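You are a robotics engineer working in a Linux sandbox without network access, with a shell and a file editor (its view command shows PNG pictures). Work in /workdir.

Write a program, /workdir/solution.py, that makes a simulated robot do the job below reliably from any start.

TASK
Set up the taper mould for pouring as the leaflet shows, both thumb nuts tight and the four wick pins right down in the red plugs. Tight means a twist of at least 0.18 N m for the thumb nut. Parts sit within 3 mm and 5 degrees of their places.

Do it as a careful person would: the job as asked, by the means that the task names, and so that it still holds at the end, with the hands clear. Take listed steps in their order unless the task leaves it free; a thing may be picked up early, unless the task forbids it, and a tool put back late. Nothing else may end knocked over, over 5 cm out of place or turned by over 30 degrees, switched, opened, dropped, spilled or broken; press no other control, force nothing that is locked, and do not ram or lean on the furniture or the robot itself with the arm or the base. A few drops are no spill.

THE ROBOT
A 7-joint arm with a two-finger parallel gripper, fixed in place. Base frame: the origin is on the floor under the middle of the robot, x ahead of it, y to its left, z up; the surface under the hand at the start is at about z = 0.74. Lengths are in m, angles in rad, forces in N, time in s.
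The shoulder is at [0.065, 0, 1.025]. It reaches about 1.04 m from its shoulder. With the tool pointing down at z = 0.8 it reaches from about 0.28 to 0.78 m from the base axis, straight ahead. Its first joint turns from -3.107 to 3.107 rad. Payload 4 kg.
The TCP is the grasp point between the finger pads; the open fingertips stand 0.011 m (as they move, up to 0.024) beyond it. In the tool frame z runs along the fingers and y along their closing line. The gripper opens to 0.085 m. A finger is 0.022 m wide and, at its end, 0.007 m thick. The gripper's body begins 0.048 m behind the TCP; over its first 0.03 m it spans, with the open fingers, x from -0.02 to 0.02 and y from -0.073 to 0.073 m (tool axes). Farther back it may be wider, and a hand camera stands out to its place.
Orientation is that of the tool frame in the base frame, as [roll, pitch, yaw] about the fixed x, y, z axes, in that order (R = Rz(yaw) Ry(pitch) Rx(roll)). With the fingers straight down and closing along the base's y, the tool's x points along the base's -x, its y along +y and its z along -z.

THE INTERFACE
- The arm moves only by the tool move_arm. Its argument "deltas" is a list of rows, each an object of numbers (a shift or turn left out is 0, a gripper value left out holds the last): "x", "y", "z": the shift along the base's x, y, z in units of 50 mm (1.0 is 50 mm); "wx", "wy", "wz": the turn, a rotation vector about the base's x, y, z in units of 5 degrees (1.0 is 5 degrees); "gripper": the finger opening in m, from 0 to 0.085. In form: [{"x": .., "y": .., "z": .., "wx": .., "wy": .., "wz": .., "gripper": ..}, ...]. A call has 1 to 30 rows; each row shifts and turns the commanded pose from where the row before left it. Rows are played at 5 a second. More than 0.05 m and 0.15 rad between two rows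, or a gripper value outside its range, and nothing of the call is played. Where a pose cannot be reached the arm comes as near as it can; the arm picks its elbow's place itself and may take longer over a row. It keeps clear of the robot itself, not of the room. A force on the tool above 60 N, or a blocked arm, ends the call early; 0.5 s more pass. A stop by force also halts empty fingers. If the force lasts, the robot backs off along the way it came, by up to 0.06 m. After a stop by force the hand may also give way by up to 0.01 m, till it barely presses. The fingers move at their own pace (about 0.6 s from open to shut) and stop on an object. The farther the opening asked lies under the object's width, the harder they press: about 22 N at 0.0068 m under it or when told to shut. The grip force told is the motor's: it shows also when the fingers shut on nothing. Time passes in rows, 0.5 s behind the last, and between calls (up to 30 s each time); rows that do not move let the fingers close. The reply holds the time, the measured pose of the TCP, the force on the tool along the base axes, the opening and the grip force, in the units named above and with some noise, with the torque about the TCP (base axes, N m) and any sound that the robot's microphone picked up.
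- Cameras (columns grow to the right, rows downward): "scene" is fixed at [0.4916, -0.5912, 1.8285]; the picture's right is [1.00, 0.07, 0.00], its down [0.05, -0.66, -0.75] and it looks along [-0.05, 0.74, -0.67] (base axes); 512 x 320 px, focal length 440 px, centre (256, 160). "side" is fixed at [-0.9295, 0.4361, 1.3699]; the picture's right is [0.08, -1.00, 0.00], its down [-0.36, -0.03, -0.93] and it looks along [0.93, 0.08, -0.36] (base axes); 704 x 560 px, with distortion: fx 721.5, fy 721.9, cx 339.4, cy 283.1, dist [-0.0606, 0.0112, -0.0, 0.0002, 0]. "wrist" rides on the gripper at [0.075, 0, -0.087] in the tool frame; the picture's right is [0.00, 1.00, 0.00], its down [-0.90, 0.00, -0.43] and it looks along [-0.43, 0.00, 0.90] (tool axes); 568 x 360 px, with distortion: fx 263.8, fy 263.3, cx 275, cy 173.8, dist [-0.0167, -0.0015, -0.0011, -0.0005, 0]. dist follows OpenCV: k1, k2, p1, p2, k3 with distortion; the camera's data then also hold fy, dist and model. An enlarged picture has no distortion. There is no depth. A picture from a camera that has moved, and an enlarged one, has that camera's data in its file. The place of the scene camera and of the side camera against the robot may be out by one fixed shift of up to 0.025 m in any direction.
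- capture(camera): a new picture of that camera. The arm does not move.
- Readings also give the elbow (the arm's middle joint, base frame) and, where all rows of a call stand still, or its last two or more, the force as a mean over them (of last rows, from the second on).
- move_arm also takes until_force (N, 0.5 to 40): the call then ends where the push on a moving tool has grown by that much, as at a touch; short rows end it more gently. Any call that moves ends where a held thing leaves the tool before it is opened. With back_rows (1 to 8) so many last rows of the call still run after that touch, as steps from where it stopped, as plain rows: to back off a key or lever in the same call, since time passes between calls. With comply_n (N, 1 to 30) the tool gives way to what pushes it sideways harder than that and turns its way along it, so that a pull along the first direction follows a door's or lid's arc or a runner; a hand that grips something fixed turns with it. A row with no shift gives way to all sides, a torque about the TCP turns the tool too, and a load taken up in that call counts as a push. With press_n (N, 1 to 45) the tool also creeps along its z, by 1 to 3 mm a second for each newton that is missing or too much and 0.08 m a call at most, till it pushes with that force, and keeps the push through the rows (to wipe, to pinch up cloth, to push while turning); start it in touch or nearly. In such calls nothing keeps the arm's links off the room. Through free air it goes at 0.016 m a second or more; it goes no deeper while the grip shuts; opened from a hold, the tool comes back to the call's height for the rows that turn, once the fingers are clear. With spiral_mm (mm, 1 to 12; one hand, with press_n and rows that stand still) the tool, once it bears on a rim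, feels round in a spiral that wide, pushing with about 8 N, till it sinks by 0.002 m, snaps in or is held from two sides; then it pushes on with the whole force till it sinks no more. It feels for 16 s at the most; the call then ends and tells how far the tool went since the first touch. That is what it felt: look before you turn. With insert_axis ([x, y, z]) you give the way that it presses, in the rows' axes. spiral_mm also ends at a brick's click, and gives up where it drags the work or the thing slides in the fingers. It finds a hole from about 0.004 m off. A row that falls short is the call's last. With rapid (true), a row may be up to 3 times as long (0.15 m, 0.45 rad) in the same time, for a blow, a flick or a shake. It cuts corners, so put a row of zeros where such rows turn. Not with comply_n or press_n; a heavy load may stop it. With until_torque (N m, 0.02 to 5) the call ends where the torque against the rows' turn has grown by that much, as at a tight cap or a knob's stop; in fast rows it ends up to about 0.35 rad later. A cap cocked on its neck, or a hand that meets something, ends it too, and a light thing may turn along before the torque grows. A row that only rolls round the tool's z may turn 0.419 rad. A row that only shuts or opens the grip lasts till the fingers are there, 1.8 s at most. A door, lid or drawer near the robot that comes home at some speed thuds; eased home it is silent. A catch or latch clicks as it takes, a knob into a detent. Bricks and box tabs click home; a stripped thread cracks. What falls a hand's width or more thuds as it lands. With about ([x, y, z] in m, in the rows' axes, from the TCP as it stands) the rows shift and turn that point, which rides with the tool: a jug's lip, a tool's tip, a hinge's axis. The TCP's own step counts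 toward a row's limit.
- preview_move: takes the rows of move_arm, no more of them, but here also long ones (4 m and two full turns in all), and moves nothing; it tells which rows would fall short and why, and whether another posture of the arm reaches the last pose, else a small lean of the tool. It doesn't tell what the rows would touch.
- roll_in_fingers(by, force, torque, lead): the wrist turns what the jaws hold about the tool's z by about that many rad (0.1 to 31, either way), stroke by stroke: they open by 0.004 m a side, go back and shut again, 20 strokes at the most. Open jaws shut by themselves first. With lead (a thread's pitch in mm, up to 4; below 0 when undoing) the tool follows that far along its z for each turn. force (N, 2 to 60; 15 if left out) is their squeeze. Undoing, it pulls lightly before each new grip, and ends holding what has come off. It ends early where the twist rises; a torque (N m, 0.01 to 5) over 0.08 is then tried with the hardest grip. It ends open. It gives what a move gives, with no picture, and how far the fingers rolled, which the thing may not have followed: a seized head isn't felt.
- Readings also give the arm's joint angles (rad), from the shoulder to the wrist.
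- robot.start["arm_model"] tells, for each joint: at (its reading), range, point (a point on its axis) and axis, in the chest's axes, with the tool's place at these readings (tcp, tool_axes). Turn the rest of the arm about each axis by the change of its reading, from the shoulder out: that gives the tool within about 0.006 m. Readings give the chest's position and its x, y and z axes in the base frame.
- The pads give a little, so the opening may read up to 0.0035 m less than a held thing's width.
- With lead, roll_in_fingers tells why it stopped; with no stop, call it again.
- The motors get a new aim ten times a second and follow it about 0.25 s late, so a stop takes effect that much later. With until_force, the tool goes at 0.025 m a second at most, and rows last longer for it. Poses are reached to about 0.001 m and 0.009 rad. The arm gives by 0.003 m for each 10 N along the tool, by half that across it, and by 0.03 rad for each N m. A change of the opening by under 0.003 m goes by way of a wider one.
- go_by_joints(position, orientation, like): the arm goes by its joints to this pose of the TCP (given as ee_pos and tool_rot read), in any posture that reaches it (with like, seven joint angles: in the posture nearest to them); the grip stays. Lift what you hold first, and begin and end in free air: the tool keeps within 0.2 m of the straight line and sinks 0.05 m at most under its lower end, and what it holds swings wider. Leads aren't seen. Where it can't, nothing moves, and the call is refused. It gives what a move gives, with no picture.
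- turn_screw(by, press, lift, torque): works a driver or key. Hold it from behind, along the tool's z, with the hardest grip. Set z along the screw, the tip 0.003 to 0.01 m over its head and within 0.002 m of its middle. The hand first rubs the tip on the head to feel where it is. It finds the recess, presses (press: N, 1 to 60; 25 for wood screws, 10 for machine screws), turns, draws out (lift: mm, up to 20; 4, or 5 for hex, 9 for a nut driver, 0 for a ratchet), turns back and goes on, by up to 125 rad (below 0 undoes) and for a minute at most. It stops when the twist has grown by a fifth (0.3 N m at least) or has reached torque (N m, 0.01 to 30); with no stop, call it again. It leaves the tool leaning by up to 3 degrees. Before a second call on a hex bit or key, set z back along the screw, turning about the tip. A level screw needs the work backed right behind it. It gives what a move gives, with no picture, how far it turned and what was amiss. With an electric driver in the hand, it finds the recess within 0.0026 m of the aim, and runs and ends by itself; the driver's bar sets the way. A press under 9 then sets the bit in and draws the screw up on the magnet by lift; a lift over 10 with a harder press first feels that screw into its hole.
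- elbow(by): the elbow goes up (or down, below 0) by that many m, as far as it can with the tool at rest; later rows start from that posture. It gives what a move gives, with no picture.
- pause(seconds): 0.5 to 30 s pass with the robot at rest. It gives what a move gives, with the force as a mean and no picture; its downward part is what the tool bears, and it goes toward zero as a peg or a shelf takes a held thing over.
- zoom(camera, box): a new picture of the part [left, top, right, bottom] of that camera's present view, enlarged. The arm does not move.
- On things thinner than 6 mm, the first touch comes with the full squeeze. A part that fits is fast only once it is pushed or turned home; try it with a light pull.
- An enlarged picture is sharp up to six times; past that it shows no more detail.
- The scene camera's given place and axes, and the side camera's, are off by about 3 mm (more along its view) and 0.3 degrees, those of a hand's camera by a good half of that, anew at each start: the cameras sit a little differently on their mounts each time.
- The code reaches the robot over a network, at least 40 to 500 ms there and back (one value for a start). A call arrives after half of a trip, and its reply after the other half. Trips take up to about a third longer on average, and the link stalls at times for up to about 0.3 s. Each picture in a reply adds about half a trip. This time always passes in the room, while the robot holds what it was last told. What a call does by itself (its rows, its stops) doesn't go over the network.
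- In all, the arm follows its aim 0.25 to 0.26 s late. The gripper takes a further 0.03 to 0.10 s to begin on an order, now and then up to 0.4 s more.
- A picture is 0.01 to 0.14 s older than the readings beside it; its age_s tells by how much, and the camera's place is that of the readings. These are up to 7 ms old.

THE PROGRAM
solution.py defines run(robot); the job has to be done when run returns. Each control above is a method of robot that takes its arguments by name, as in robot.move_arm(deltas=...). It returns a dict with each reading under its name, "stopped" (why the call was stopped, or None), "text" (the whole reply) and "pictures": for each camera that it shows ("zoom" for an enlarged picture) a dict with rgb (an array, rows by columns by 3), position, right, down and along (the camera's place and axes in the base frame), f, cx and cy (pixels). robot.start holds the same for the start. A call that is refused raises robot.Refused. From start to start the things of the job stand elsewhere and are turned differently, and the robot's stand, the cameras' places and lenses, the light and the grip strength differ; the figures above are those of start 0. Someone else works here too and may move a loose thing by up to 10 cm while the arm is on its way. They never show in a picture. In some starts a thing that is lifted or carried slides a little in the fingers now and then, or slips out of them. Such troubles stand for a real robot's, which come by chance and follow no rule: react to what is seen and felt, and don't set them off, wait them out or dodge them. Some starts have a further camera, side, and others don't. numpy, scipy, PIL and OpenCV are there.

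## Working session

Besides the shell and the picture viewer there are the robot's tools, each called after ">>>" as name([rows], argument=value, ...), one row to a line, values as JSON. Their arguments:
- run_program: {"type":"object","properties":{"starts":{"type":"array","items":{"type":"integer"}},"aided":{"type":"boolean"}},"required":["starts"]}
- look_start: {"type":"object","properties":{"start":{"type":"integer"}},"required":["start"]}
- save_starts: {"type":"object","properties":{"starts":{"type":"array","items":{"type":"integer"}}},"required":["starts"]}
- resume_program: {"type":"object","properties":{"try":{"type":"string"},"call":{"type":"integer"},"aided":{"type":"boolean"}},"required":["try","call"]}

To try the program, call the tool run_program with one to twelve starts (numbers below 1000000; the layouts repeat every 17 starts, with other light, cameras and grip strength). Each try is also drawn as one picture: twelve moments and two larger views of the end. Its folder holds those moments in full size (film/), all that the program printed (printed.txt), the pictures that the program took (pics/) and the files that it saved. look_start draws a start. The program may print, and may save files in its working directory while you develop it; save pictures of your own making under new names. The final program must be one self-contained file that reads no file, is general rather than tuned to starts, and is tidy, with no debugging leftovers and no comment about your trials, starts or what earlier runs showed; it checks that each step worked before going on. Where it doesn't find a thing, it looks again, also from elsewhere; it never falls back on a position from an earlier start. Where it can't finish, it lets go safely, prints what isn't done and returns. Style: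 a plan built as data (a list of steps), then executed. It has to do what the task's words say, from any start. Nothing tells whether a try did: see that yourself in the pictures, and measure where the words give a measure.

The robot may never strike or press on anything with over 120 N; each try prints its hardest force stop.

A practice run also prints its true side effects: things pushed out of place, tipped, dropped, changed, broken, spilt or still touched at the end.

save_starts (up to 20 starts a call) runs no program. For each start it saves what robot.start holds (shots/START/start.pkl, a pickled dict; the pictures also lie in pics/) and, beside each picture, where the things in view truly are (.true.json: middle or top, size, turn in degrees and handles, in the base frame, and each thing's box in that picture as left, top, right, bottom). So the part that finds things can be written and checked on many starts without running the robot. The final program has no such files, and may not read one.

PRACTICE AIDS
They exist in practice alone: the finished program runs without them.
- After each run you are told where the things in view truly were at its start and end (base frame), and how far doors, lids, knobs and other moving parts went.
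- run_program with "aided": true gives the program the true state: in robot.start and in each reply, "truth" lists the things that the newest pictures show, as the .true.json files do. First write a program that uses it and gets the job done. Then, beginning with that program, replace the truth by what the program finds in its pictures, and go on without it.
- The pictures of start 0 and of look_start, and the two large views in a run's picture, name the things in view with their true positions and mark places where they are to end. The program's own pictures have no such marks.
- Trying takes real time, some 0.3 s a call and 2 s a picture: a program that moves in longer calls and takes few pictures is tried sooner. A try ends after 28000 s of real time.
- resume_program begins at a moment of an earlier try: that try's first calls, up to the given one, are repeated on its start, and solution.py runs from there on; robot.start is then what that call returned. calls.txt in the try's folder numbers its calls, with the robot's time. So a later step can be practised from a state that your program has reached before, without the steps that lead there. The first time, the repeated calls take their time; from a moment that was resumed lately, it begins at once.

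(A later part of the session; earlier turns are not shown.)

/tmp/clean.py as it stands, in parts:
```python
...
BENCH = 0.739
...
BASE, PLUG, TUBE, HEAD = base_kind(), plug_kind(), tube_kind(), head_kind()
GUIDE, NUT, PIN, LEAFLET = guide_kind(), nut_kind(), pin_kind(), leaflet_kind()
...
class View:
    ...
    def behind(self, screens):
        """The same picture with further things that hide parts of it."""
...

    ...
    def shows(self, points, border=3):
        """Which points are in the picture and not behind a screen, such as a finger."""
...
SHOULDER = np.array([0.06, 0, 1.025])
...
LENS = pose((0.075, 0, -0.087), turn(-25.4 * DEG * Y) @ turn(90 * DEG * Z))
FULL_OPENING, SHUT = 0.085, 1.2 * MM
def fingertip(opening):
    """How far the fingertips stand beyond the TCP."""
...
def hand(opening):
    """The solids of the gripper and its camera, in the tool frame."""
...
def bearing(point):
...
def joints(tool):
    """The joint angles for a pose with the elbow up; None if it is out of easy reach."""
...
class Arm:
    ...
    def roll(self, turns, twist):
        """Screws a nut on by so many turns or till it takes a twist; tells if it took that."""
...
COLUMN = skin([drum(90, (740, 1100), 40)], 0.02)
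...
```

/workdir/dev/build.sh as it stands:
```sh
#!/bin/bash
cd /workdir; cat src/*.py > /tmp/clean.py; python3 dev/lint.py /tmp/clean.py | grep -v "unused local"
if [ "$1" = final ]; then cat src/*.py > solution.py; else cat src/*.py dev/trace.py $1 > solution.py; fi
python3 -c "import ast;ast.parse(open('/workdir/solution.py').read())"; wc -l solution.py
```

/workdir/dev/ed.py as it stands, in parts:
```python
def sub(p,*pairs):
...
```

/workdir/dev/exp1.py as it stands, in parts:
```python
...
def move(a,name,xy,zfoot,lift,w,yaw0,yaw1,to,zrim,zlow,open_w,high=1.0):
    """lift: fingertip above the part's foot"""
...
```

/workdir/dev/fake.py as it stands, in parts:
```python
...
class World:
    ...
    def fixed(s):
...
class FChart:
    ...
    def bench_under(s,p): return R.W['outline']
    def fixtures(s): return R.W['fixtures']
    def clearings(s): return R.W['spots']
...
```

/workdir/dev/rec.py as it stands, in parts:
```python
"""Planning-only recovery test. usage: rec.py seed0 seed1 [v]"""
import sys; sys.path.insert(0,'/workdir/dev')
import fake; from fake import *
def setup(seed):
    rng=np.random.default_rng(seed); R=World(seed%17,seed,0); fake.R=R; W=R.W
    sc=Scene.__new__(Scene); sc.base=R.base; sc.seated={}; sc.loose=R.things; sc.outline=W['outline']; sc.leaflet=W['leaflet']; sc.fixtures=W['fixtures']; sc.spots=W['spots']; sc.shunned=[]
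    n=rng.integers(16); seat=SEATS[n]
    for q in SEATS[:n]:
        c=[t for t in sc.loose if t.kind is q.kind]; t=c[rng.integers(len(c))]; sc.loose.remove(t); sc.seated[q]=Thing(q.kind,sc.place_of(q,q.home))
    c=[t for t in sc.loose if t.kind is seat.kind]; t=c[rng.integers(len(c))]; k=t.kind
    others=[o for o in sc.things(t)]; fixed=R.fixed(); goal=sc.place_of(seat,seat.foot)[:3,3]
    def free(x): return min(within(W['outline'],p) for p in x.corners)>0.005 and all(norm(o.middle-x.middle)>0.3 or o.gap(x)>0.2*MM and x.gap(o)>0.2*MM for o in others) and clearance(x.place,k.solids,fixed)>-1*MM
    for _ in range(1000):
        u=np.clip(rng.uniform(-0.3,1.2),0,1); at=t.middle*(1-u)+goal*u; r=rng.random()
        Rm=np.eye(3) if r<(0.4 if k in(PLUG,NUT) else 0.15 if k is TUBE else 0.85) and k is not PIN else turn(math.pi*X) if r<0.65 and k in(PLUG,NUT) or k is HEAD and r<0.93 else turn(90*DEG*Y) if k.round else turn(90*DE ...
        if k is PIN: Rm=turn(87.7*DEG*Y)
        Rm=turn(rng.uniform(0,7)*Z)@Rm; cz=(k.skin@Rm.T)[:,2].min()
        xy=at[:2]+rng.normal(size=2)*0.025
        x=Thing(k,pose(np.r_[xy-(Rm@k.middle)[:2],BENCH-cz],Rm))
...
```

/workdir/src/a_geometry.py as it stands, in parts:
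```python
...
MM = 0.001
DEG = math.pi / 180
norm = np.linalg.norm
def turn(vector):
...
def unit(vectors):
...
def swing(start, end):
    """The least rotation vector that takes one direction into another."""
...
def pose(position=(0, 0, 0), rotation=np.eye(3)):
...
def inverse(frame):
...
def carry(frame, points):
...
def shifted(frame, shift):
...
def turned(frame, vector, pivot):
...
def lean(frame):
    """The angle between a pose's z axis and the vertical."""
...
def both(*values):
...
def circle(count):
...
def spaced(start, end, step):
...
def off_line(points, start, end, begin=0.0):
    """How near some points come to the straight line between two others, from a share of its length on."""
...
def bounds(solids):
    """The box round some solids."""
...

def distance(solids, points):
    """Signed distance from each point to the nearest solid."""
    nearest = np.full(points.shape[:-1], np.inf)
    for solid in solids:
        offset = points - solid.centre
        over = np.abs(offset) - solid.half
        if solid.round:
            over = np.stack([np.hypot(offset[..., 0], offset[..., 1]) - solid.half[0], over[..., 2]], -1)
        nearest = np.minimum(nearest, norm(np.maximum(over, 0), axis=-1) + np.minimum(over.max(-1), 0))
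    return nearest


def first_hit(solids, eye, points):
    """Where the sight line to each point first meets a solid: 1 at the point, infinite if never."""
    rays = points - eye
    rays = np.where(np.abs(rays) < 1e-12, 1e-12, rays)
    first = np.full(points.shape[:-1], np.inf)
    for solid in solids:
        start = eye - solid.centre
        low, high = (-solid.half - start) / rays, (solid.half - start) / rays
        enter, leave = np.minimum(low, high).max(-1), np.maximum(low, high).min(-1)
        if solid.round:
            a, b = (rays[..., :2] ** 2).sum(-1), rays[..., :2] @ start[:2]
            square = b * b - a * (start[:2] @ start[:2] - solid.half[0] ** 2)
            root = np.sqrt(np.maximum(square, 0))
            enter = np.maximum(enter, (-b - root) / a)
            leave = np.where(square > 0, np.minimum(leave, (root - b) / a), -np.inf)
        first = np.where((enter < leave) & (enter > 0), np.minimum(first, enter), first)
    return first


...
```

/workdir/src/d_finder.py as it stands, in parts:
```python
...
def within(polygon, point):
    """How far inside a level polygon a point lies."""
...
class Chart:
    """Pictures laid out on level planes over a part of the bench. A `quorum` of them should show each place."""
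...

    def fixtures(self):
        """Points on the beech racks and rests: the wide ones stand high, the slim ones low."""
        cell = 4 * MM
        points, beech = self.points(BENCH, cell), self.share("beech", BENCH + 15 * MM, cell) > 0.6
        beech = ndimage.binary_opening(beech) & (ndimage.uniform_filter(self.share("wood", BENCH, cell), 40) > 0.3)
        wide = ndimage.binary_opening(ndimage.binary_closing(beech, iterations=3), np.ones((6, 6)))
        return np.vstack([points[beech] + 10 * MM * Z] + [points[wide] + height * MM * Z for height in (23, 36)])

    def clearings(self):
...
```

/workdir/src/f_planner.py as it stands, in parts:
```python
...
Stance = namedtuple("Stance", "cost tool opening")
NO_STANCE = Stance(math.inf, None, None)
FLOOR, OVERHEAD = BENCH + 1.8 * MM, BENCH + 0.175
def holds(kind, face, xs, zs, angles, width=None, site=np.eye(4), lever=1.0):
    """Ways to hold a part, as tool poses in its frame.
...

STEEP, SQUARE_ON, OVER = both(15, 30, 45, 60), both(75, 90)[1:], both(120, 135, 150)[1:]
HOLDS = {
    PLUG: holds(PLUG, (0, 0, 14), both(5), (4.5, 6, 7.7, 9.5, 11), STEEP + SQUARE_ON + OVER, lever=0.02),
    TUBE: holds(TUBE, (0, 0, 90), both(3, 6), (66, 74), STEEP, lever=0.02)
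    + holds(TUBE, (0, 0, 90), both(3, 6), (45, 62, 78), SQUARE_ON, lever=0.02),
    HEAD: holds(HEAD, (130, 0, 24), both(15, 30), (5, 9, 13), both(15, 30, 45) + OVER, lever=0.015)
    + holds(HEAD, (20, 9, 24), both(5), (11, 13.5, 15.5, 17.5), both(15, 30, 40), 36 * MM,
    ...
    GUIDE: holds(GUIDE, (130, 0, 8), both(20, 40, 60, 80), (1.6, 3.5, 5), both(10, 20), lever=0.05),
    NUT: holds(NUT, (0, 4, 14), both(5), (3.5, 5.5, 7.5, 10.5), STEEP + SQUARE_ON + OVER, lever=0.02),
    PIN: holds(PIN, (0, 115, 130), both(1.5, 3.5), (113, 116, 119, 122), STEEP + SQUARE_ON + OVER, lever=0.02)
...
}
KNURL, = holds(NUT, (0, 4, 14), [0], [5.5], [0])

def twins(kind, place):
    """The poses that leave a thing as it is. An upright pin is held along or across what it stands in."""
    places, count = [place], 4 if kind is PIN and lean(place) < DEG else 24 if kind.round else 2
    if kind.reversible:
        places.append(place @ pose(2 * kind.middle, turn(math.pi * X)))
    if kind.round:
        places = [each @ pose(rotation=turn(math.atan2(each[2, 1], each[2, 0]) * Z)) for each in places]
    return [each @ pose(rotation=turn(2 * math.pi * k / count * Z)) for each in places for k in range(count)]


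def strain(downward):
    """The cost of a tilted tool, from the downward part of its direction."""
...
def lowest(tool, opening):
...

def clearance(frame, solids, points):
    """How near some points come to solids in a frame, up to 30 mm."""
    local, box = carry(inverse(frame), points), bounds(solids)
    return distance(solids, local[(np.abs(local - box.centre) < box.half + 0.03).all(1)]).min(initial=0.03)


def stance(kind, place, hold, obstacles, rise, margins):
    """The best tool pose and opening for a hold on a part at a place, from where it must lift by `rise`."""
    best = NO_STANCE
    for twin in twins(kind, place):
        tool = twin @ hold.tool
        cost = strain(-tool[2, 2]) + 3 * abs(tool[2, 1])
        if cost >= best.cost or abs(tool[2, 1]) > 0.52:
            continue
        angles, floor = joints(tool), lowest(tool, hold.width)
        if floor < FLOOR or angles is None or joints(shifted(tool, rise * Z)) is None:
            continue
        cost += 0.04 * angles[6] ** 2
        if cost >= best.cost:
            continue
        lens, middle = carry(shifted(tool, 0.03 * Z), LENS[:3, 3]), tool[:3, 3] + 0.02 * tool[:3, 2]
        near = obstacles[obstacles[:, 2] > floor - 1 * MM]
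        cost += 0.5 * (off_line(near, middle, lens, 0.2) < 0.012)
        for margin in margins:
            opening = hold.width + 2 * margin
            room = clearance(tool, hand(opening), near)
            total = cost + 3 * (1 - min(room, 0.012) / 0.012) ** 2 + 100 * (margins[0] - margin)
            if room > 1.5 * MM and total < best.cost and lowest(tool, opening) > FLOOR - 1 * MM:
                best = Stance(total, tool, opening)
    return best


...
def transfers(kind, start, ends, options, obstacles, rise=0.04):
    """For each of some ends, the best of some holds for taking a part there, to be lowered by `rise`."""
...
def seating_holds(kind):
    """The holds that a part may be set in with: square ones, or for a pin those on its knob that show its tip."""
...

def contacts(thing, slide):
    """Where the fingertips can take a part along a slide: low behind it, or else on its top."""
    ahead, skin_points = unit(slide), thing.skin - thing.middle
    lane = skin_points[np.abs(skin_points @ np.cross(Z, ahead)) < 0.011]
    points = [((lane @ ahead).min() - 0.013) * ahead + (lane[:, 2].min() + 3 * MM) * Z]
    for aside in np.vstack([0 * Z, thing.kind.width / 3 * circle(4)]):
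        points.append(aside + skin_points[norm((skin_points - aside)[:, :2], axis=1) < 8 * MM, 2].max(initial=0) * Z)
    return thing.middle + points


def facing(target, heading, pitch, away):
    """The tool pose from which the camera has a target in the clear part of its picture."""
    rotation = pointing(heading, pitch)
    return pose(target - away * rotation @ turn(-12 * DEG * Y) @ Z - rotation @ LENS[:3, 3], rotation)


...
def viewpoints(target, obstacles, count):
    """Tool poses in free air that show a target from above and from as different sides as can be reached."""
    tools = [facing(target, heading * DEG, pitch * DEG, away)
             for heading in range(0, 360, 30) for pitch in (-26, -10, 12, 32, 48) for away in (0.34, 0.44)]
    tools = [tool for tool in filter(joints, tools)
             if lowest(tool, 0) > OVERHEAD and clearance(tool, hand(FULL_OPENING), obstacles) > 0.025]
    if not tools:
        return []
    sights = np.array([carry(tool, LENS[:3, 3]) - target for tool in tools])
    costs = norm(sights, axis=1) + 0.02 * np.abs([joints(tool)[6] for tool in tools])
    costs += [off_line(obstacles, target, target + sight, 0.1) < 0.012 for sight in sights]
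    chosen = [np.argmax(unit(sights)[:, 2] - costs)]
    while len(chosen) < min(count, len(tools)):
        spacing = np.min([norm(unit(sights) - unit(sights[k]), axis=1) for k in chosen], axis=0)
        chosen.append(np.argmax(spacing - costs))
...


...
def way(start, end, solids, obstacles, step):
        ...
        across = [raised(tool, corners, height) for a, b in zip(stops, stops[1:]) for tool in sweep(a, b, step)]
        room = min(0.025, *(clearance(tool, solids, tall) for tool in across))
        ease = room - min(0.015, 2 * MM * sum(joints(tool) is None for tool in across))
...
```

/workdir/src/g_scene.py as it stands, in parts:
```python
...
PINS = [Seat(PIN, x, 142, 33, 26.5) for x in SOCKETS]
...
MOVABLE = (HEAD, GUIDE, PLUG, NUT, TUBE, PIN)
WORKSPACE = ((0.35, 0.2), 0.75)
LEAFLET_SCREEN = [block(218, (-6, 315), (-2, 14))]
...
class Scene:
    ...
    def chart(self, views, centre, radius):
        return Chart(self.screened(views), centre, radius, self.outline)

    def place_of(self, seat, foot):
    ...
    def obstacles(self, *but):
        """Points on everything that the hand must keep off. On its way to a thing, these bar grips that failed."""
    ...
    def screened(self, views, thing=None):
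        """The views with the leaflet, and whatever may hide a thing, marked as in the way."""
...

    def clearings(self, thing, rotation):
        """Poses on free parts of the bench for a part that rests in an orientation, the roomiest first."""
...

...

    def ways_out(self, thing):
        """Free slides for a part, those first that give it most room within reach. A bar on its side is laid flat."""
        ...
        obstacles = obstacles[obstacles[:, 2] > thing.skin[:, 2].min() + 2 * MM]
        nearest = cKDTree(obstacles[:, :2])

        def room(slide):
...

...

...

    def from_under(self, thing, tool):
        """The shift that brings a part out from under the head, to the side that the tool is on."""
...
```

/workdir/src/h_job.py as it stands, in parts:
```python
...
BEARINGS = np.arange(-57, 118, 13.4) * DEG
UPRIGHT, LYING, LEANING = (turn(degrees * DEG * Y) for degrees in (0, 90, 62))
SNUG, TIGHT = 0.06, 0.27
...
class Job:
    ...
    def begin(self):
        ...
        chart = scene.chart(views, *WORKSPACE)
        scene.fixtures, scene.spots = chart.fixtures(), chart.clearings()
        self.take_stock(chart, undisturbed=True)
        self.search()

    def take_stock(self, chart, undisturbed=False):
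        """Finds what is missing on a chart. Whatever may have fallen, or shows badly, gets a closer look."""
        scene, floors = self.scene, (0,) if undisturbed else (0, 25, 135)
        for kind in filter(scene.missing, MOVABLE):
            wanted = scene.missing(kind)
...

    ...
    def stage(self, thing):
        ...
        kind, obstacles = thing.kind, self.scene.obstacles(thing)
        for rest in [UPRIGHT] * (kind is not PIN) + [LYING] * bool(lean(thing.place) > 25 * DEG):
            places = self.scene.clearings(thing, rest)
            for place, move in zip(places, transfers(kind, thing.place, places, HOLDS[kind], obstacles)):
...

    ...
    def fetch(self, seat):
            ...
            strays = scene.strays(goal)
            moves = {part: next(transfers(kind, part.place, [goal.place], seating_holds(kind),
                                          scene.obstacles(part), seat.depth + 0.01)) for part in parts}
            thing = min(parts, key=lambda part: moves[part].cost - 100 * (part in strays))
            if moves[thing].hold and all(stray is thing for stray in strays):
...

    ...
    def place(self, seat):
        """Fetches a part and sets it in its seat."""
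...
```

View /tmp/show.png

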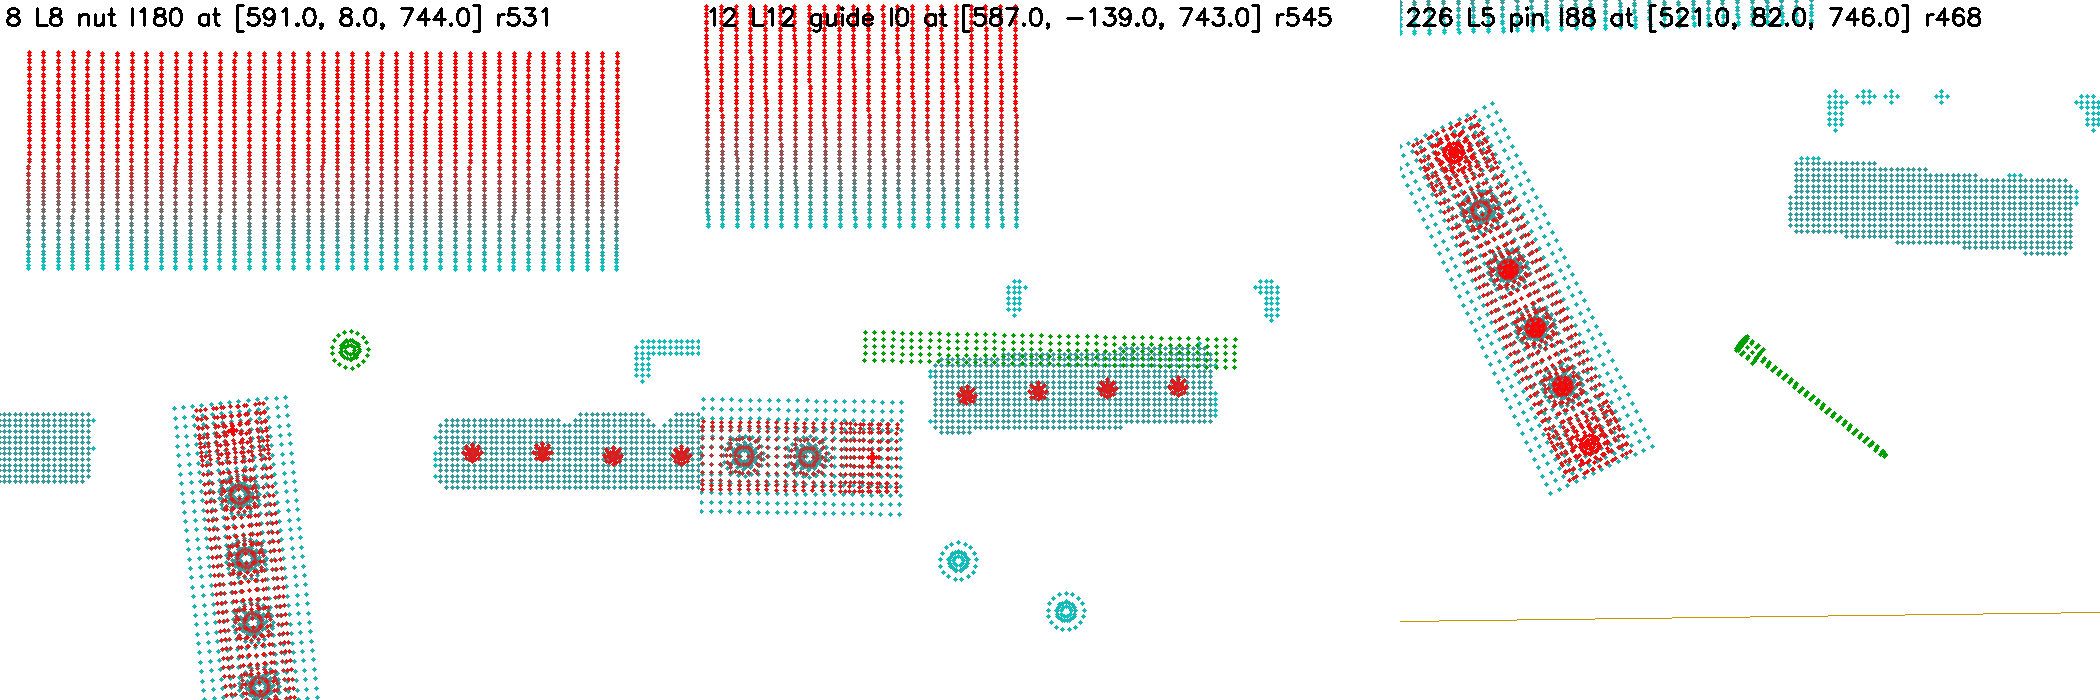

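```bash
cd /workdir/dev && cat > /tmp/e3.py <<'EOF'
import sys; sys.path.insert(0,'/workdir/dev')
from ed import sub
sub('a_geometry.py',
(("def distance(solids","def first_hit"),'''def distance(solids, points):
    """Signed distance from each point to the nearest solid."""
    nearest = np.full(points.shape[:-1], np.inf)
    for solid in solids:
        x, y, z = (np.abs(points[..., k] - solid.centre[k]) for k in range(3))
        over = np.array([np.hypot(x, y) - solid.half[0], z - solid.half[2]] if solid.round else
                        [x - solid.half[0], y - solid.half[1], z - solid.half[2]])
        nearest = np.minimum(nearest, norm(np.maximum(over, 0), axis=0) + np.minimum(over.max(0), 0))
    return nearest


'''))
sub('d_finder.py',
(("    def fixtures(self):","        cell = 4 * MM"),'''    def fixtures(self, known):
        """Points on the beech racks and rests, with the known ones that the chart doesn't show.

        The wide ones stand high, the slim ones low.
        """
        inside = ((known[:, :2] > self.low + 0.02) & (known[:, :2] < self.low + self.span - 0.02)).all(1)
        hidden = known[~inside | (sum(view.shows(known) for view in self.views) < 3)]
'''),
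("""        return np.vstack([points[beech] + 10 * MM * Z] + [points[wide] + height * MM * Z for height in (23, 36)])
""","""        return np.vstack([hidden, points[beech] + 10 * MM * Z, *(points[wide] + z * MM * Z for z in (23, 36))])
"""))
sub('f_planner.py',
("""    local, box = carry(inverse(frame), points), bounds(solids)
    return distance(solids, local[(np.abs(local - box.centre) < box.half + 0.03).all(1)]).min(initial=0.03)
""","""    local = carry(inverse(frame), points)
    return distance(solids, local[distance([bounds(solids)], local) < 0.03]).min(initial=0.03)
"""),
("""        lens, middle = carry(shifted(tool, 0.03 * Z), LENS[:3, 3]), tool[:3, 3] + 0.02 * tool[:3, 2]
        near = obstacles[obstacles[:, 2] > floor - 1 * MM]
        cost += 0.5 * (off_line(near, middle, lens, 0.2) < 0.012)
        for margin in margins:
            opening = hold.width + 2 * margin
            room = clearance(tool, hand(opening), near)
""","""        lens, middle = carry(shifted(tool, 0.03 * Z), LENS[:3, 3]), tool[:3, 3] + 0.02 * tool[:3, 2]
        near = obstacles[obstacles[:, 2] > floor - 1 * MM]
        cost += 0.5 * (off_line(near, middle, lens, 0.2) < 0.012)
        for margin in margins:
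            opening = hold.width + 2 * margin
            room = clearance(tool, hand(opening), near, 0.012)
"""),
("(1 - min(room, 0.012) / 0.012) ** 2","(1 - room / 0.012) ** 2"),
("""def clearance(frame, solids, points):
    \"\"\"How near some points come to solids in a frame, up to 30 mm.\"\"\"""","""def clearance(frame, solids, points, most=0.025):
    \"\"\"How near some points come to solids in a frame, if they come nearer than `most`.\"\"\""""),
("local) < 0.03]).min(initial=0.03)","local) < most]).min(initial=most)"),
("clearance(tool, hand(FULL_OPENING), obstacles) > 0.025]","clearance(tool, hand(FULL_OPENING), obstacles) > 0.024]"),
("room = min(0.025, *(clearance(tool, solids, tall) for tool in across))","room = min(clearance(tool, solids, tall) for tool in across)"),
("< 0.45]\n\n    here","< 0.4]\n\n    here"),
(("def contacts(","def facing("),'''def contacts(thing, slide):
    """Where the fingertips can take a part along a slide: low behind it, or else on its top."""
    ahead, kind, body = unit(slide), thing.kind, thing.skin - thing.middle
    lane = body[np.abs(body @ np.cross(Z, ahead)) < 0.011]
    points = [((lane @ ahead).min() - 0.013) * ahead + (lane[:, 2].min() + 3 * MM) * Z]
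    along = -thing.place[:3, 2] if kind.round else thing.place[:3, 0]
    for aside in np.vstack([0 * Z, kind.width / 3 * circle(4), np.outer(both(0.035, 0.07)[1:], along)]) * (X + Y):
        top = body[norm((body - aside)[:, :2], axis=1) < 8 * MM, 2]
        if len(top):
            points.append(aside + top.max() * Z)
    return thing.middle + points


'''))
sub('g_scene.py',
("""        return Chart(self.screened(views), centre, radius, self.outline)
""","""        mould = [(part.place, part.kind.solids[:1]) for part in self.seated.values() if part.kind in (TUBE, HEAD)]
        return Chart([view.behind(mould) for view in self.screened(views)], centre, radius, self.outline)
"""),
(("    def clearings(self","    def ways_out("),'''    def room(self, obstacles, points):
        """How far points are, seen from above, from obstacles and from the edge of the bench; 80 mm at most."""
        rim = self.outline[:, 0]
        marks = np.vstack([obstacles[:, :2], *(spaced(a, b, 4 * MM) for a, b in zip(rim, np.roll(rim, 1, 0)))])
        nearest = cKDTree(np.unique(np.round(marks / (2 * MM)), axis=0) * 2 * MM)
        return np.minimum(nearest.query(points[..., :2], distance_upper_bound=0.08)[0], 0.08)

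    def clearings(self, thing, rotation):
        """Poses on free parts of the bench for a part that rests in an orientation, the roomiest first."""
        corners = thing.kind.skin @ rotation.T
        rest = pose(-(corners.min(0) + corners.max(0)) / 2 * (X + Y) - corners[:, 2].min() * Z, rotation)
        headings = [0] if thing.kind.round and abs(rest[2, 2]) > 0.98 else np.arange(0, 360, 15) * DEG
        places = [pose(spot, turn((heading + bearing(spot)) * Z)) @ rest
                  for spot in self.spots if 0.3 < norm((spot - SHOULDER)[:2]) < 0.66 for heading in headings]
        corners = np.array([carry(place, thing.kind.corners) for place in places])
        room = self.room(self.obstacles(thing), corners).min(1)
        ranked = [k for k in np.argsort(0.05 * norm(corners.mean(1) - thing.middle, axis=1) - room) if room[k] > 0.013]
        return [places[ranked[k - 1]] for k in np.unique(np.geomspace(1, len(ranked) + 1, 30)[:-1].astype(int)) if ranked]

    def transfer(self, place, seat, obstacles):
        """The best way to take a part from a place straight into a seat."""
        ends = [self.place_of(seat, seat.foot)]
        return next(transfers(seat.kind, place, ends, seating_holds(seat.kind), obstacles, seat.depth + 0.01))

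    def handy(self, kind, place, obstacles):
        """Whether a part at a place could be gripped for seating, or else be turned a quarter toward upright."""
        if kind is PIN:
            return bool(self.transfer(place, next(seat for seat in PINS if seat not in self.seated), obstacles).hold)
        axis = swing(place[:3, 2], Z)
        end = turned(place, unit(axis) * min(norm(axis), 90 * DEG), place[:3, 3])
        end = shifted(end, (BENCH - carry(end, kind.skin)[:, 2].min()) * Z)
        options = seating_holds(kind) if lean(place) < 10 * DEG else HOLDS[kind]
        return bool(next(transfers(kind, place, [end], options, obstacles)).hold)

'''),
(("        nearest = cKDTree(obstacles[:, :2])\n","    def from_under"),'''
        def least_gap(slide):
            return min(clearance(shifted(thing.place, step), thing.kind.solids, obstacles, 1 * MM)
                       for step in spaced(0 * Z, slide, 8 * MM))

        slides = np.vstack([0.035 * circle(16), 0.07 * circle(16)])
        ends = thing.middle + slides
        gains = self.room(obstacles, ends) - np.maximum(0, norm((ends - SHOULDER)[:, :2], axis=1) - 0.62)
        return [slides[k] for k in np.argsort(-gains)
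                if within(self.outline, ends[k]) > 0.02 and least_gap(slides[k]) > least_gap(0 * Z) - 3 * MM]

'''))
sub('h_job.py',
("UPRIGHT, LYING, LEANING = (turn(degrees * DEG * Y) for degrees in (0, 90, 62))","UPRIGHT, LEANING, LYING, INVERTED = (turn(degrees * DEG * Y) for degrees in (0, 62, 90, 180))"),
("        scene.fixtures, scene.spots = chart.fixtures(), chart.clearings()\n","        scene.spots = chart.clearings()\n"),
("""        scene, floors = self.scene, (0,) if undisturbed else (0, 25, 135)
""","""        scene, floors = self.scene, (0,) if undisturbed else (0, 18, 135)
        scene.fixtures = chart.fixtures(scene.fixtures)
"""),
("""        for rest in [UPRIGHT] * (kind is not PIN) + [LYING] * bool(lean(thing.place) > 25 * DEG):
""","""        tipped = sum(lean(thing.place) > angle * DEG for angle in (25, 135))
        for rest in [LYING] if kind is PIN else [UPRIGHT, LYING, INVERTED][:1 + tipped]:
"""),
("""            moves = {part: next(transfers(kind, part.place, [goal.place], seating_holds(kind),
                                          scene.obstacles(part), seat.depth + 0.01)) for part in parts}
""","""            moves = {part: scene.transfer(part.place, seat, scene.obstacles(part)) for part in parts}
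"""))
EOF
python3 /tmp/e3.py; python3 - <<'EOF'
s=open('/workdir/dev/rec.py').read()
s=s.replace("fixed=R.fixed();","fixed=R.fixed(); fixed=np.vstack([fixed,fixed-0.006*Z]);")
open('/workdir/dev/rec.py','w').write(s)
s=open('/workdir/dev/fake.py').read()
s=s.replace("def fixtures(s): return","def fixtures(s,known): return")
open('/workdir/dev/fake.py','w').write(s)
EOF
cd ..; dev/build.sh; export OMP_NUM_THREADS=1; python3 -m cProfile -s tottime dev/rec.py 4,10,212,8,226 | head -24 | cut -c1-250
```

```text
long line 1400
2144 solution.py
OK 4 L4 nut l0 at [510.0, 373.0, 748.0] r584 cpu16 ['drag 70 p30', 'take nut 0.0 0/0 w26']
OK 10 L10 pin l88 at [426.0, -209.0, 746.0] r422 cpu13 ['drag 70 p45', 'take pin 0.2 2/0 w12', 'down l90', 'take pin 9.9 45/45 w12']
OK 212 L8 plug l180 at [443.0, 136.0, 756.0] r406 cpu17 ['take plug 10.8 45/45 w29', 'down l90', 'take plug 10.5 60/30 w29', 'down l0', 'take plug 2.3 0/0 w29']
FAIL no nut can be made ready 8 L8 nut l180 at [591.0, 8.0, 744.0] r531 cpu127 ['drag 70 p30', 'push 35 p0', 'push 35 p0', 'push 35 p0', 'push 35 p0', 'push 35 p0', 'push 35 p0', 'push 35 p0']
OK 226 L5 pin l88 at [521.0, 82.0, 746.0] r468 cpu5 ['take pin 0.7 2/0 w12', 'down l90', 'take pin 9.9 45/45 w12']
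         23437012 function calls (23420720 primitive calls) in 184.338 seconds

   Ordered by: internal time

   ncalls  tottime  percall  cumtime  percall filename:lineno(function)
    41059   17.933    0.000   43.595    0.001 clean.py:120(distance)
   425799   16.294    0.000   16.575    0.000 clean.py:62(carry)
   917416   14.010    0.000   14.010    0.000 {Rodrigues}
   759722   12.134    0.000   12.134    0.000 {method 'reduce' of 'numpy.ufunc' objects}
   845442   11.756    0.000   23.635    0.000 _linalg.py:2623(norm)
       41   11.654    0.284   14.013    0.342 clean.py:1383(room)
   198647   10.829    0.000   35.164    0.000 clean.py:814(joints)
    10582   10.813    0.001  134.024    0.013 clean.py:1054(stance)
   984100    8.953    0.000    8.953    0.000 clean.py:124(<genexpr>)
     8119    8.459    0.001   13.416    0.002 clean.py:93(off_line)
  1165671    4.680    0.000    4.680    0.000 {built-in method numpy.array}
   254605    4.480    0.000    9.800    0.000 clean.py:1038(strain)
   437161    4.450    0.000    4.450    0.000 _methods.py:98(_clip)
   526136    3.514    0.000    4.760    0.000 _twodim_base_impl.py:176(eye)
```

```bash
cd /workdir && export OMP_NUM_THREADS=1; cat > /tmp/t11.py <<'EOF'
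import sys; sys.path.insert(0,'/workdir/dev')
from rec import *
sc,seat,t=setup(8); ob=sc.obstacles(t)
for h in HOLDS[NUT]:
    ang=math.degrees(math.atan2(h.tool[0,2],-h.tool[2,2])); tip=carry(h.tool,[0,0,fingertip(h.width)])
    if abs(ang)>100:
        tool=t.place@h.tool
        print('%.0f'%ang,(tip*1e3).round(1),'low %.1f'%((lowest(tool,h.width)-BENCH)*1e3),'cost %.1f'%h.cost,'%.1f'%stance(NUT,t.place,h,ob,0.04,(9*MM,4.5*MM)).cost,'free %.1f'%stance(NUT,t.place,h,COLUMN,0.04,(9*MM,4.5*MM)).cost)
for name,rest in (('up',UPRIGHT),('ly',LYING),('inv',INVERTED)):
    P=sc.clearings(t,rest); M=list(transfers(NUT,t.place,P[:6],HOLDS[NUT],ob)); print(name,len(P),[round(m.cost,1) for m in M],[sc.handy(NUT,p,ob) for p in P[:6]])
EOF
python3 /tmp/t11.py
```

```text
-120 [  0.00   0.00  10.50] low -28.6 cost 0.9 inf free inf
-120 [-5.00  0.00  3.50] low -21.6 cost 0.7 inf free inf
-120 [-5.00  0.00  5.50] low -23.6 cost 0.3 inf free inf
-120 [-5.00  0.00  7.50] low -25.6 cost 0.3 inf free inf
-120 [-5.00  0.00 10.50] low -28.6 cost 0.3 inf free inf
120 [  0.00   0.00  10.50] low -5.8 cost 0.9 inf free inf
120 [ 5.00  0.00  3.50] low 1.2 cost 0.7 inf free inf
120 [ 5.00  0.00  5.50] low -0.8 cost 0.3 inf free inf
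120 [ 5.00  0.00  7.50] low -2.8 cost 0.3 inf free inf
120 [  5.00   0.00  10.50] low -5.8 cost 0.3 inf free inf
-135 [  0.00   0.00  10.50] low -4.1 cost 0.9 inf free inf
-135 [-5.00  0.00  3.50] low 2.9 cost 1.4 4.5 free 4.0
-135 [-5.00  0.00  5.50] low 0.9 cost 1.1 inf free inf
-135 [-5.00  0.00  7.50] low -1.1 cost 0.7 inf free inf
-135 [-5.00  0.00 10.50] low -4.1 cost 0.3 inf free inf
135 [  0.00   0.00  10.50] low -4.1 cost 0.9 inf free inf
135 [ 5.00  0.00  3.50] low 2.9 cost 1.4 4.3 free 4.3
135 [ 5.00  0.00  5.50] low 0.9 cost 1.1 inf free inf
135 [ 5.00  0.00  7.50] low -1.1 cost 0.7 inf free inf
135 [  5.00   0.00  10.50] low -4.1 cost 0.3 inf free inf
-150 [  0.00   0.00  10.50] low -1.8 cost 0.9 inf free inf
-150 [-5.00  0.00  5.50] low 3.2 cost 1.6 2.1 free 2.0
-150 [-5.00  0.00  7.50] low 1.2 cost 1.1 inf free inf
-150 [-5.00  0.00 10.50] low -1.8 cost 0.5 inf free inf
-150 [  5.00   0.00  10.50] low -1.8 cost 1.6 inf free inf
150 [  0.00   0.00  10.50] low -1.8 cost 0.9 inf free inf
150 [-5.00  0.00 10.50] low -1.8 cost 1.6 inf free inf
150 [ 5.00  0.00  5.50] low 3.2 cost 1.6 2.4 free 2.2
150 [ 5.00  0.00  7.50] low 1.2 cost 1.1 inf free inf
150 [  5.00   0.00  10.50] low -1.8 cost 0.5 inf free inf
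up 25 [inf, inf, inf, inf, inf, inf] [True, True, True, True, True, True]
ly 27 [inf, inf, inf, inf, inf, inf] [True, True, True, False, False, False]
inv 25 [np.float64(5.7), np.float64(5.7), np.float64(5.7), np.float64(5.7), np.float64(5.7), np.float64(5.7)] [False, False, False, False, False, False]
```

```bash
cd /workdir/dev && cat > /tmp/e4.py <<'EOF'
import sys; sys.path.insert(0,'/workdir/dev')
from ed import sub
sub('f_planner.py',("both(120, 135, 150)[1:]\n","both(120, 135, 150)[1:] + [180]\n"),
("NUT: holds(NUT, (0, 4, 14), both(5), (3.5,","NUT: holds(NUT, (0, 4, 14), both(3.5, 7), (3.5,"),
("""    best = NO_STANCE
    for twin in twins(kind, place):
        tool = twin @ hold.tool
        cost = strain(-tool[2, 2]) + 3 * abs(tool[2, 1])
        if cost >= best.cost or abs(tool[2, 1]) > 0.52:
            continue
        angles, floor = joints(tool), lowest(tool, hold.width)
        if floor < FLOOR or angles is None or joints(shifted(tool, rise * Z)) is None:
            continue
        cost += 0.04 * angles[6] ** 2
        if cost >= best.cost:
            continue
        lens, middle = carry(shifted(tool, 0.03 * Z), LENS[:3, 3]), tool[:3, 3] + 0.02 * tool[:3, 2]
        near = obstacles[obstacles[:, 2] > floor - 1 * MM]
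        cost += 0.5 * (off_line(near, middle, lens, 0.2) < 0.012)
        for margin in margins:
            opening = hold.width + 2 * margin
            room = clearance(tool, hand(opening), near, 0.012)
            total = cost + 3 * (1 - room / 0.012) ** 2 + 100 * (margins[0] - margin)
            if room > 1.5 * MM and total < best.cost and lowest(tool, opening) > FLOOR - 1 * MM:
                best = Stance(total, tool, opening)
    return best
""","""    best, tools = NO_STANCE, twins(kind, place) @ hold.tool
    costs = strain(-tools[:, 2, 2]) + np.where(np.abs(tools[:, 2, 1]) < 0.52, 3 * np.abs(tools[:, 2, 1]), np.inf)
    for tool, cost in zip(tools, costs):
        if cost >= best.cost or lowest(tool, hold.width) < FLOOR:
            continue
        angles = joints(tool)
        cost += 0.04 * angles[6] ** 2 if angles else math.inf
        if cost >= best.cost or not joints(shifted(tool, rise * Z)):
            continue
        lens, middle = carry(shifted(tool, 0.03 * Z), LENS[:3, 3]), tool[:3, 3] + 0.02 * tool[:3, 2]
        for margin in margins:
            opening = hold.width + 2 * margin
            room = clearance(tool, hand(opening), obstacles, 0.012)
            total = cost + 3 * (1 - room / 0.012) ** 2 + 100 * (margins[0] - margin)
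            if room > 1.5 * MM and total < best.cost and lowest(tool, opening) > FLOOR - 1 * MM:
                total += 0.5 * (off_line(obstacles, middle, lens, 0.2) < 0.012)
                best = min(best, Stance(total, tool, opening), key=lambda each: each.cost)
    return best
"""),
("""    return [each @ pose(rotation=turn(2 * math.pi * k / count * Z)) for each in places for k in range(count)]
""","""    return np.vstack([each @ SPINS[::len(SPINS) // count] for each in places])
"""),
("KNURL, =","SPINS = np.array([pose(rotation=turn(degrees * DEG * Z)) for degrees in range(0, 360, 15)])\nKNURL, ="),
("""        return obstacles[norm(obstacles[:, :2] - place[:2, 3], axis=1) < 0.4]
""","""        return obstacles[norm(obstacles - carry(place, kind.middle), axis=1) < 0.4]
"""))
sub('g_scene.py',
(("        axis = swing(place[:3, 2], Z)","    def ways_out("),'''        rest = LYING if lean(place) > 135 * DEG else UPRIGHT
        foot = (*carry(place, kind.middle)[:2], BENCH - (kind.skin @ rest.T)[:, 2].min())
        headings = math.atan2(-place[0, 1], place[1, 1]) + np.arange(0, 360, 45 if rest is LYING else 360) * DEG
        ends = [pose(foot, turn(heading * Z) @ rest) for heading in headings]
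        options = seating_holds(kind) if lean(place) < 10 * DEG else HOLDS[kind]
        return any(move.hold for move in transfers(kind, place, ends, options, obstacles))

'''),
("WORKSPACE = ","UPRIGHT, LEANING, LYING, INVERTED = (turn(degrees * DEG * Y) for degrees in (0, 62, 90, 180))\nWORKSPACE = "),
("""        return [places[ranked[k - 1]] for k in np.unique(np.geomspace(1, len(ranked) + 1, 30)[:-1].astype(int)) if ranked]
""","""        spread = np.unique(np.geomspace(1, len(ranked) + 1, 40)[:-1].astype(int) - 1)
        return [places[ranked[k]] for k in spread if ranked]
"""))
sub('h_job.py',("UPRIGHT, LEANING, LYING, INVERTED = (turn(degrees * DEG * Y) for degrees in (0, 62, 90, 180))\n",""))
EOF
python3 /tmp/e4.py; cd ..; dev/build.sh; export OMP_NUM_THREADS=1; (timeout 560 python3 dev/rec.py 0-200 > /tmp/rec0.out 2>&1 &) ; timeout 560 python3 dev/rec.py 200-400 > /tmp/rec1.out 2>&1; cat /tmp/rec[01].out | cut -c1-2 | sort | uniq -c; grep -h -E "FAIL|drag|push|Error|under" /tmp/rec[01].out | cut -c1-250
```

```text
2143 solution.py
      4 FA
    149 OK
OK 4 L4 nut l0 at [510.0, 373.0, 748.0] r584 cpu14 ['drag 70 p30', 'take nut 0.0 0/0 w26']
FAIL no nut can be made ready 8 L8 nut l180 at [591.0, 8.0, 744.0] r531 cpu124 ['drag 70 p30', 'push 35 p0', 'push 35 p0', 'push 35 p0', 'push 35 p0', 'push 35 p0', 'push 35 p0', 'push 35 p0']
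OK 10 L10 pin l88 at [426.0, -209.0, 746.0] r422 cpu12 ['drag 70 p45', 'take pin 0.2 2/0 w12', 'down l90', 'take pin 10.9 45/45 w12']
OK 18 L1 pin l88 at [556.0, -96.0, 746.0] r506 cpu8 ['drag 70 p15', 'take pin 0.3 2/0 w12', 'down l90', 'take pin 11.0 45/45 w12']
OK 29 L12 pin l88 at [488.0, -63.0, 746.0] r433 cpu9 ['drag 70 p30', 'take pin 0.2 2/0 w12', 'down l90', 'take pin 11.0 45/45 w12']
OK 37 L3 plug l90 at [506.0, 255.0, 753.0] r514 cpu15 ['push 70 p15', 'take plug 0.4 0/0 w29', 'down l90', 'take plug 10.6 60/30 w29', 'down l0', 'take plug 2.8 0/0 w29']
OK 55 L4 pin l88 at [560.0, 326.0, 746.0] r597 cpu9 ['drag 70 p15', 'take pin 0.3 2/0 w12', 'down l90', 'take pin 10.9 45/45 w12']
OK 208 L4 pin l88 at [609.0, 254.0, 746.0] r605 cpu5 ['drag 70 p0', 'take pin 10.6 43/45 w12']
OK 217 L13 nut l90 at [405.0, -182.0, 770.0] r389 cpu2 ['take nut 10.0 45/45 w26 under', 'down l0', 'take nut 0.1 0/0 w26']
OK 224 L3 pin l88 at [532.0, -10.0, 746.0] r472 cpu11 ['drag 70 p45', 'take pin 2.7 15/0 w12', 'down l90', 'take pin 11.0 45/45 w12']
OK 229 L8 head l90 at [535.0, 152.0, 763.0] r499 cpu17 ['drag 40 p0', 'take head 2.6 0/0 w48', 'down l0', 'take head 0.2 0/0 w48']
OK 238 L0 nut l90 at [304.0, 294.0, 770.0] r383 cpu1 ['take nut 13.3 52/45 w26 under', 'down l0', 'take nut 0.0 0/0 w26']
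FAIL the nut cannot be gripped 242 L4 nut l0 at [483.0, 440.0, 766.0] r611 cpu106 []
FAIL the nut cannot be gripped 249 L11 nut l90 at [273.0, 593.0, 770.0] r630 cpu58 []
OK 265 L10 nut l0 at [576.0, -166.0, 766.0] r542 cpu12 ['take nut 5.9 30/30 w26 under', 'down l0', 'take nut 0.0 0/0 w26']
FAIL the nut cannot be gripped 268 L13 nut l90 at [407.0, -151.0, 770.0] r379 cpu59 []
```

```bash
cd /workdir && export OMP_NUM_THREADS=1; python3 -c "
import cv2,numpy as np
cv2.imwrite('/tmp/show.png',np.hstack([cv2.imread('/tmp/rec_%d.png'%k)[100:600,100:600] for k in (242,249,268)]))"; python3 /tmp/t11.py | grep -v "inf free inf"; grep -h "l180" /tmp/rec[01].out | cut -c1-220
```

```text
-135 [-7.00  0.00  3.50] low 2.9 cost 1.2 4.4 free 4.0
135 [ 7.00  0.00  3.50] low 2.9 cost 1.2 4.4 free 4.3
-150 [-3.50  0.00  5.50] low 3.2 cost 1.5 2.0 free 2.0
-150 [-7.00  0.00  3.50] low 5.2 cost 1.7 2.3 free 2.0
-150 [-7.00  0.00  5.50] low 3.2 cost 1.2 2.4 free 2.0
150 [ 3.50  0.00  5.50] low 3.2 cost 1.5 2.3 free 2.2
150 [ 7.00  0.00  3.50] low 5.2 cost 1.7 2.6 free 2.1
150 [ 7.00  0.00  5.50] low 3.2 cost 1.2 2.6 free 2.2
180 [  0.00   0.00  10.50] low 3.7 cost 0.9 inf free 0.0
180 [-3.50  0.00 10.50] low 3.7 cost 1.1 inf free 0.0
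180 [  3.50   0.00  10.50] low 3.7 cost 1.1 inf free 0.0
180 [-7.00  0.00 10.50] low 3.7 cost 1.2 inf free 0.0
180 [ 7.00  0.00  7.50] low 6.7 cost 1.7 inf free 0.0
180 [  7.00   0.00  10.50] low 3.7 cost 1.2 inf free 0.0
up 32 [inf, inf, inf, inf, inf, inf] [True, True, True, True, True, True]
ly 36 [inf, inf, inf, inf, inf, inf] [True, True, True, True, False, False]
inv 32 [np.float64(5.5), np.float64(5.5), np.float64(5.5), np.float64(5.5), np.float64(5.5), np.float64(5.5)] [False, False, False, False, False, False]
FAIL no nut can be made ready 8 L8 nut l180 at [591.0, 8.0, 744.0] r531 cpu124 ['drag 70 p30', 'push 35 p0', 'push 35 p0', 'push 35 p0', 'push 35 p0', 'push 35 p0', 'push 35 p0', 'push 35 p0']
OK 30 L13 plug l180 at [514.0, 192.0, 756.0] r493 cpu18 ['take plug 1.4 0/0 w29', 'down l180', 'take plug 9.3 60/30 w29', 'down l90', 'take plug 10.6 60/30 w29', 'down l0', 'take plug 2.8 0/0 w29']
OK 38 L4 plug l180 at [348.0, 500.0, 756.0] r577 cpu12 ['take plug 10.3 60/30 w29', 'down l90', 'take plug 10.6 60/30 w29', 'down l0', 'take plug 2.8 0/0 w29']
OK 207 L3 plug l180 at [468.0, 9.0, 774.0] r408 cpu24 ['take plug 0.5 0/0 w29', 'down l180', 'take plug 2.2 15/15 w29', 'down l0', 'take plug 8.7 45/45 w29', 'down l90', 'take plug 10.6 60/30 w29', 'down l0', 'take plug 
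OK 211 L7 plug l180 at [219.0, 330.0, 756.0] r366 cpu8 ['take plug 8.7 45/45 w29', 'down l90', 'take plug 10.5 60/30 w29', 'down l0', 'take plug 2.8 0/0 w29']
OK 212 L8 plug l180 at [443.0, 136.0, 756.0] r406 cpu24 ['take plug 2.5 0/0 w29', 'down l180', 'take plug 8.7 45/45 w29', 'down l90', 'take plug 11.0 60/30 w29', 'down l0', 'take plug 2.8 0/0 w29']
OK 231 L10 plug l180 at [454.0, 332.0, 756.0] r515 cpu7 ['take plug 8.8 45/45 w29', 'down l90', 'take plug 10.6 60/30 w29', 'down l0', 'take plug 2.7 0/0 w29']
OK 233 L12 plug l180 at [503.0, 312.0, 756.0] r542 cpu14 ['take plug 11.3 60/33 w29', 'down l90', 'take plug 10.6 60/30 w29', 'down l0', 'take plug 2.7 0/0 w29']
OK 255 L0 plug l180 at [309.0, 338.0, 774.0] r420 cpu12 ['take plug 9.3 45/45 w29', 'down l90', 'take plug 12.6 60/30 w29', 'down l0', 'take plug 2.7 0/0 w29']
OK 277 L5 plug l180 at [527.0, 274.0, 756.0] r541 cpu13 ['take plug 10.9 45/45 w29', 'down l90', 'take plug 10.6 60/30 w29', 'down l0', 'take plug 2.8 0/0 w29']
```

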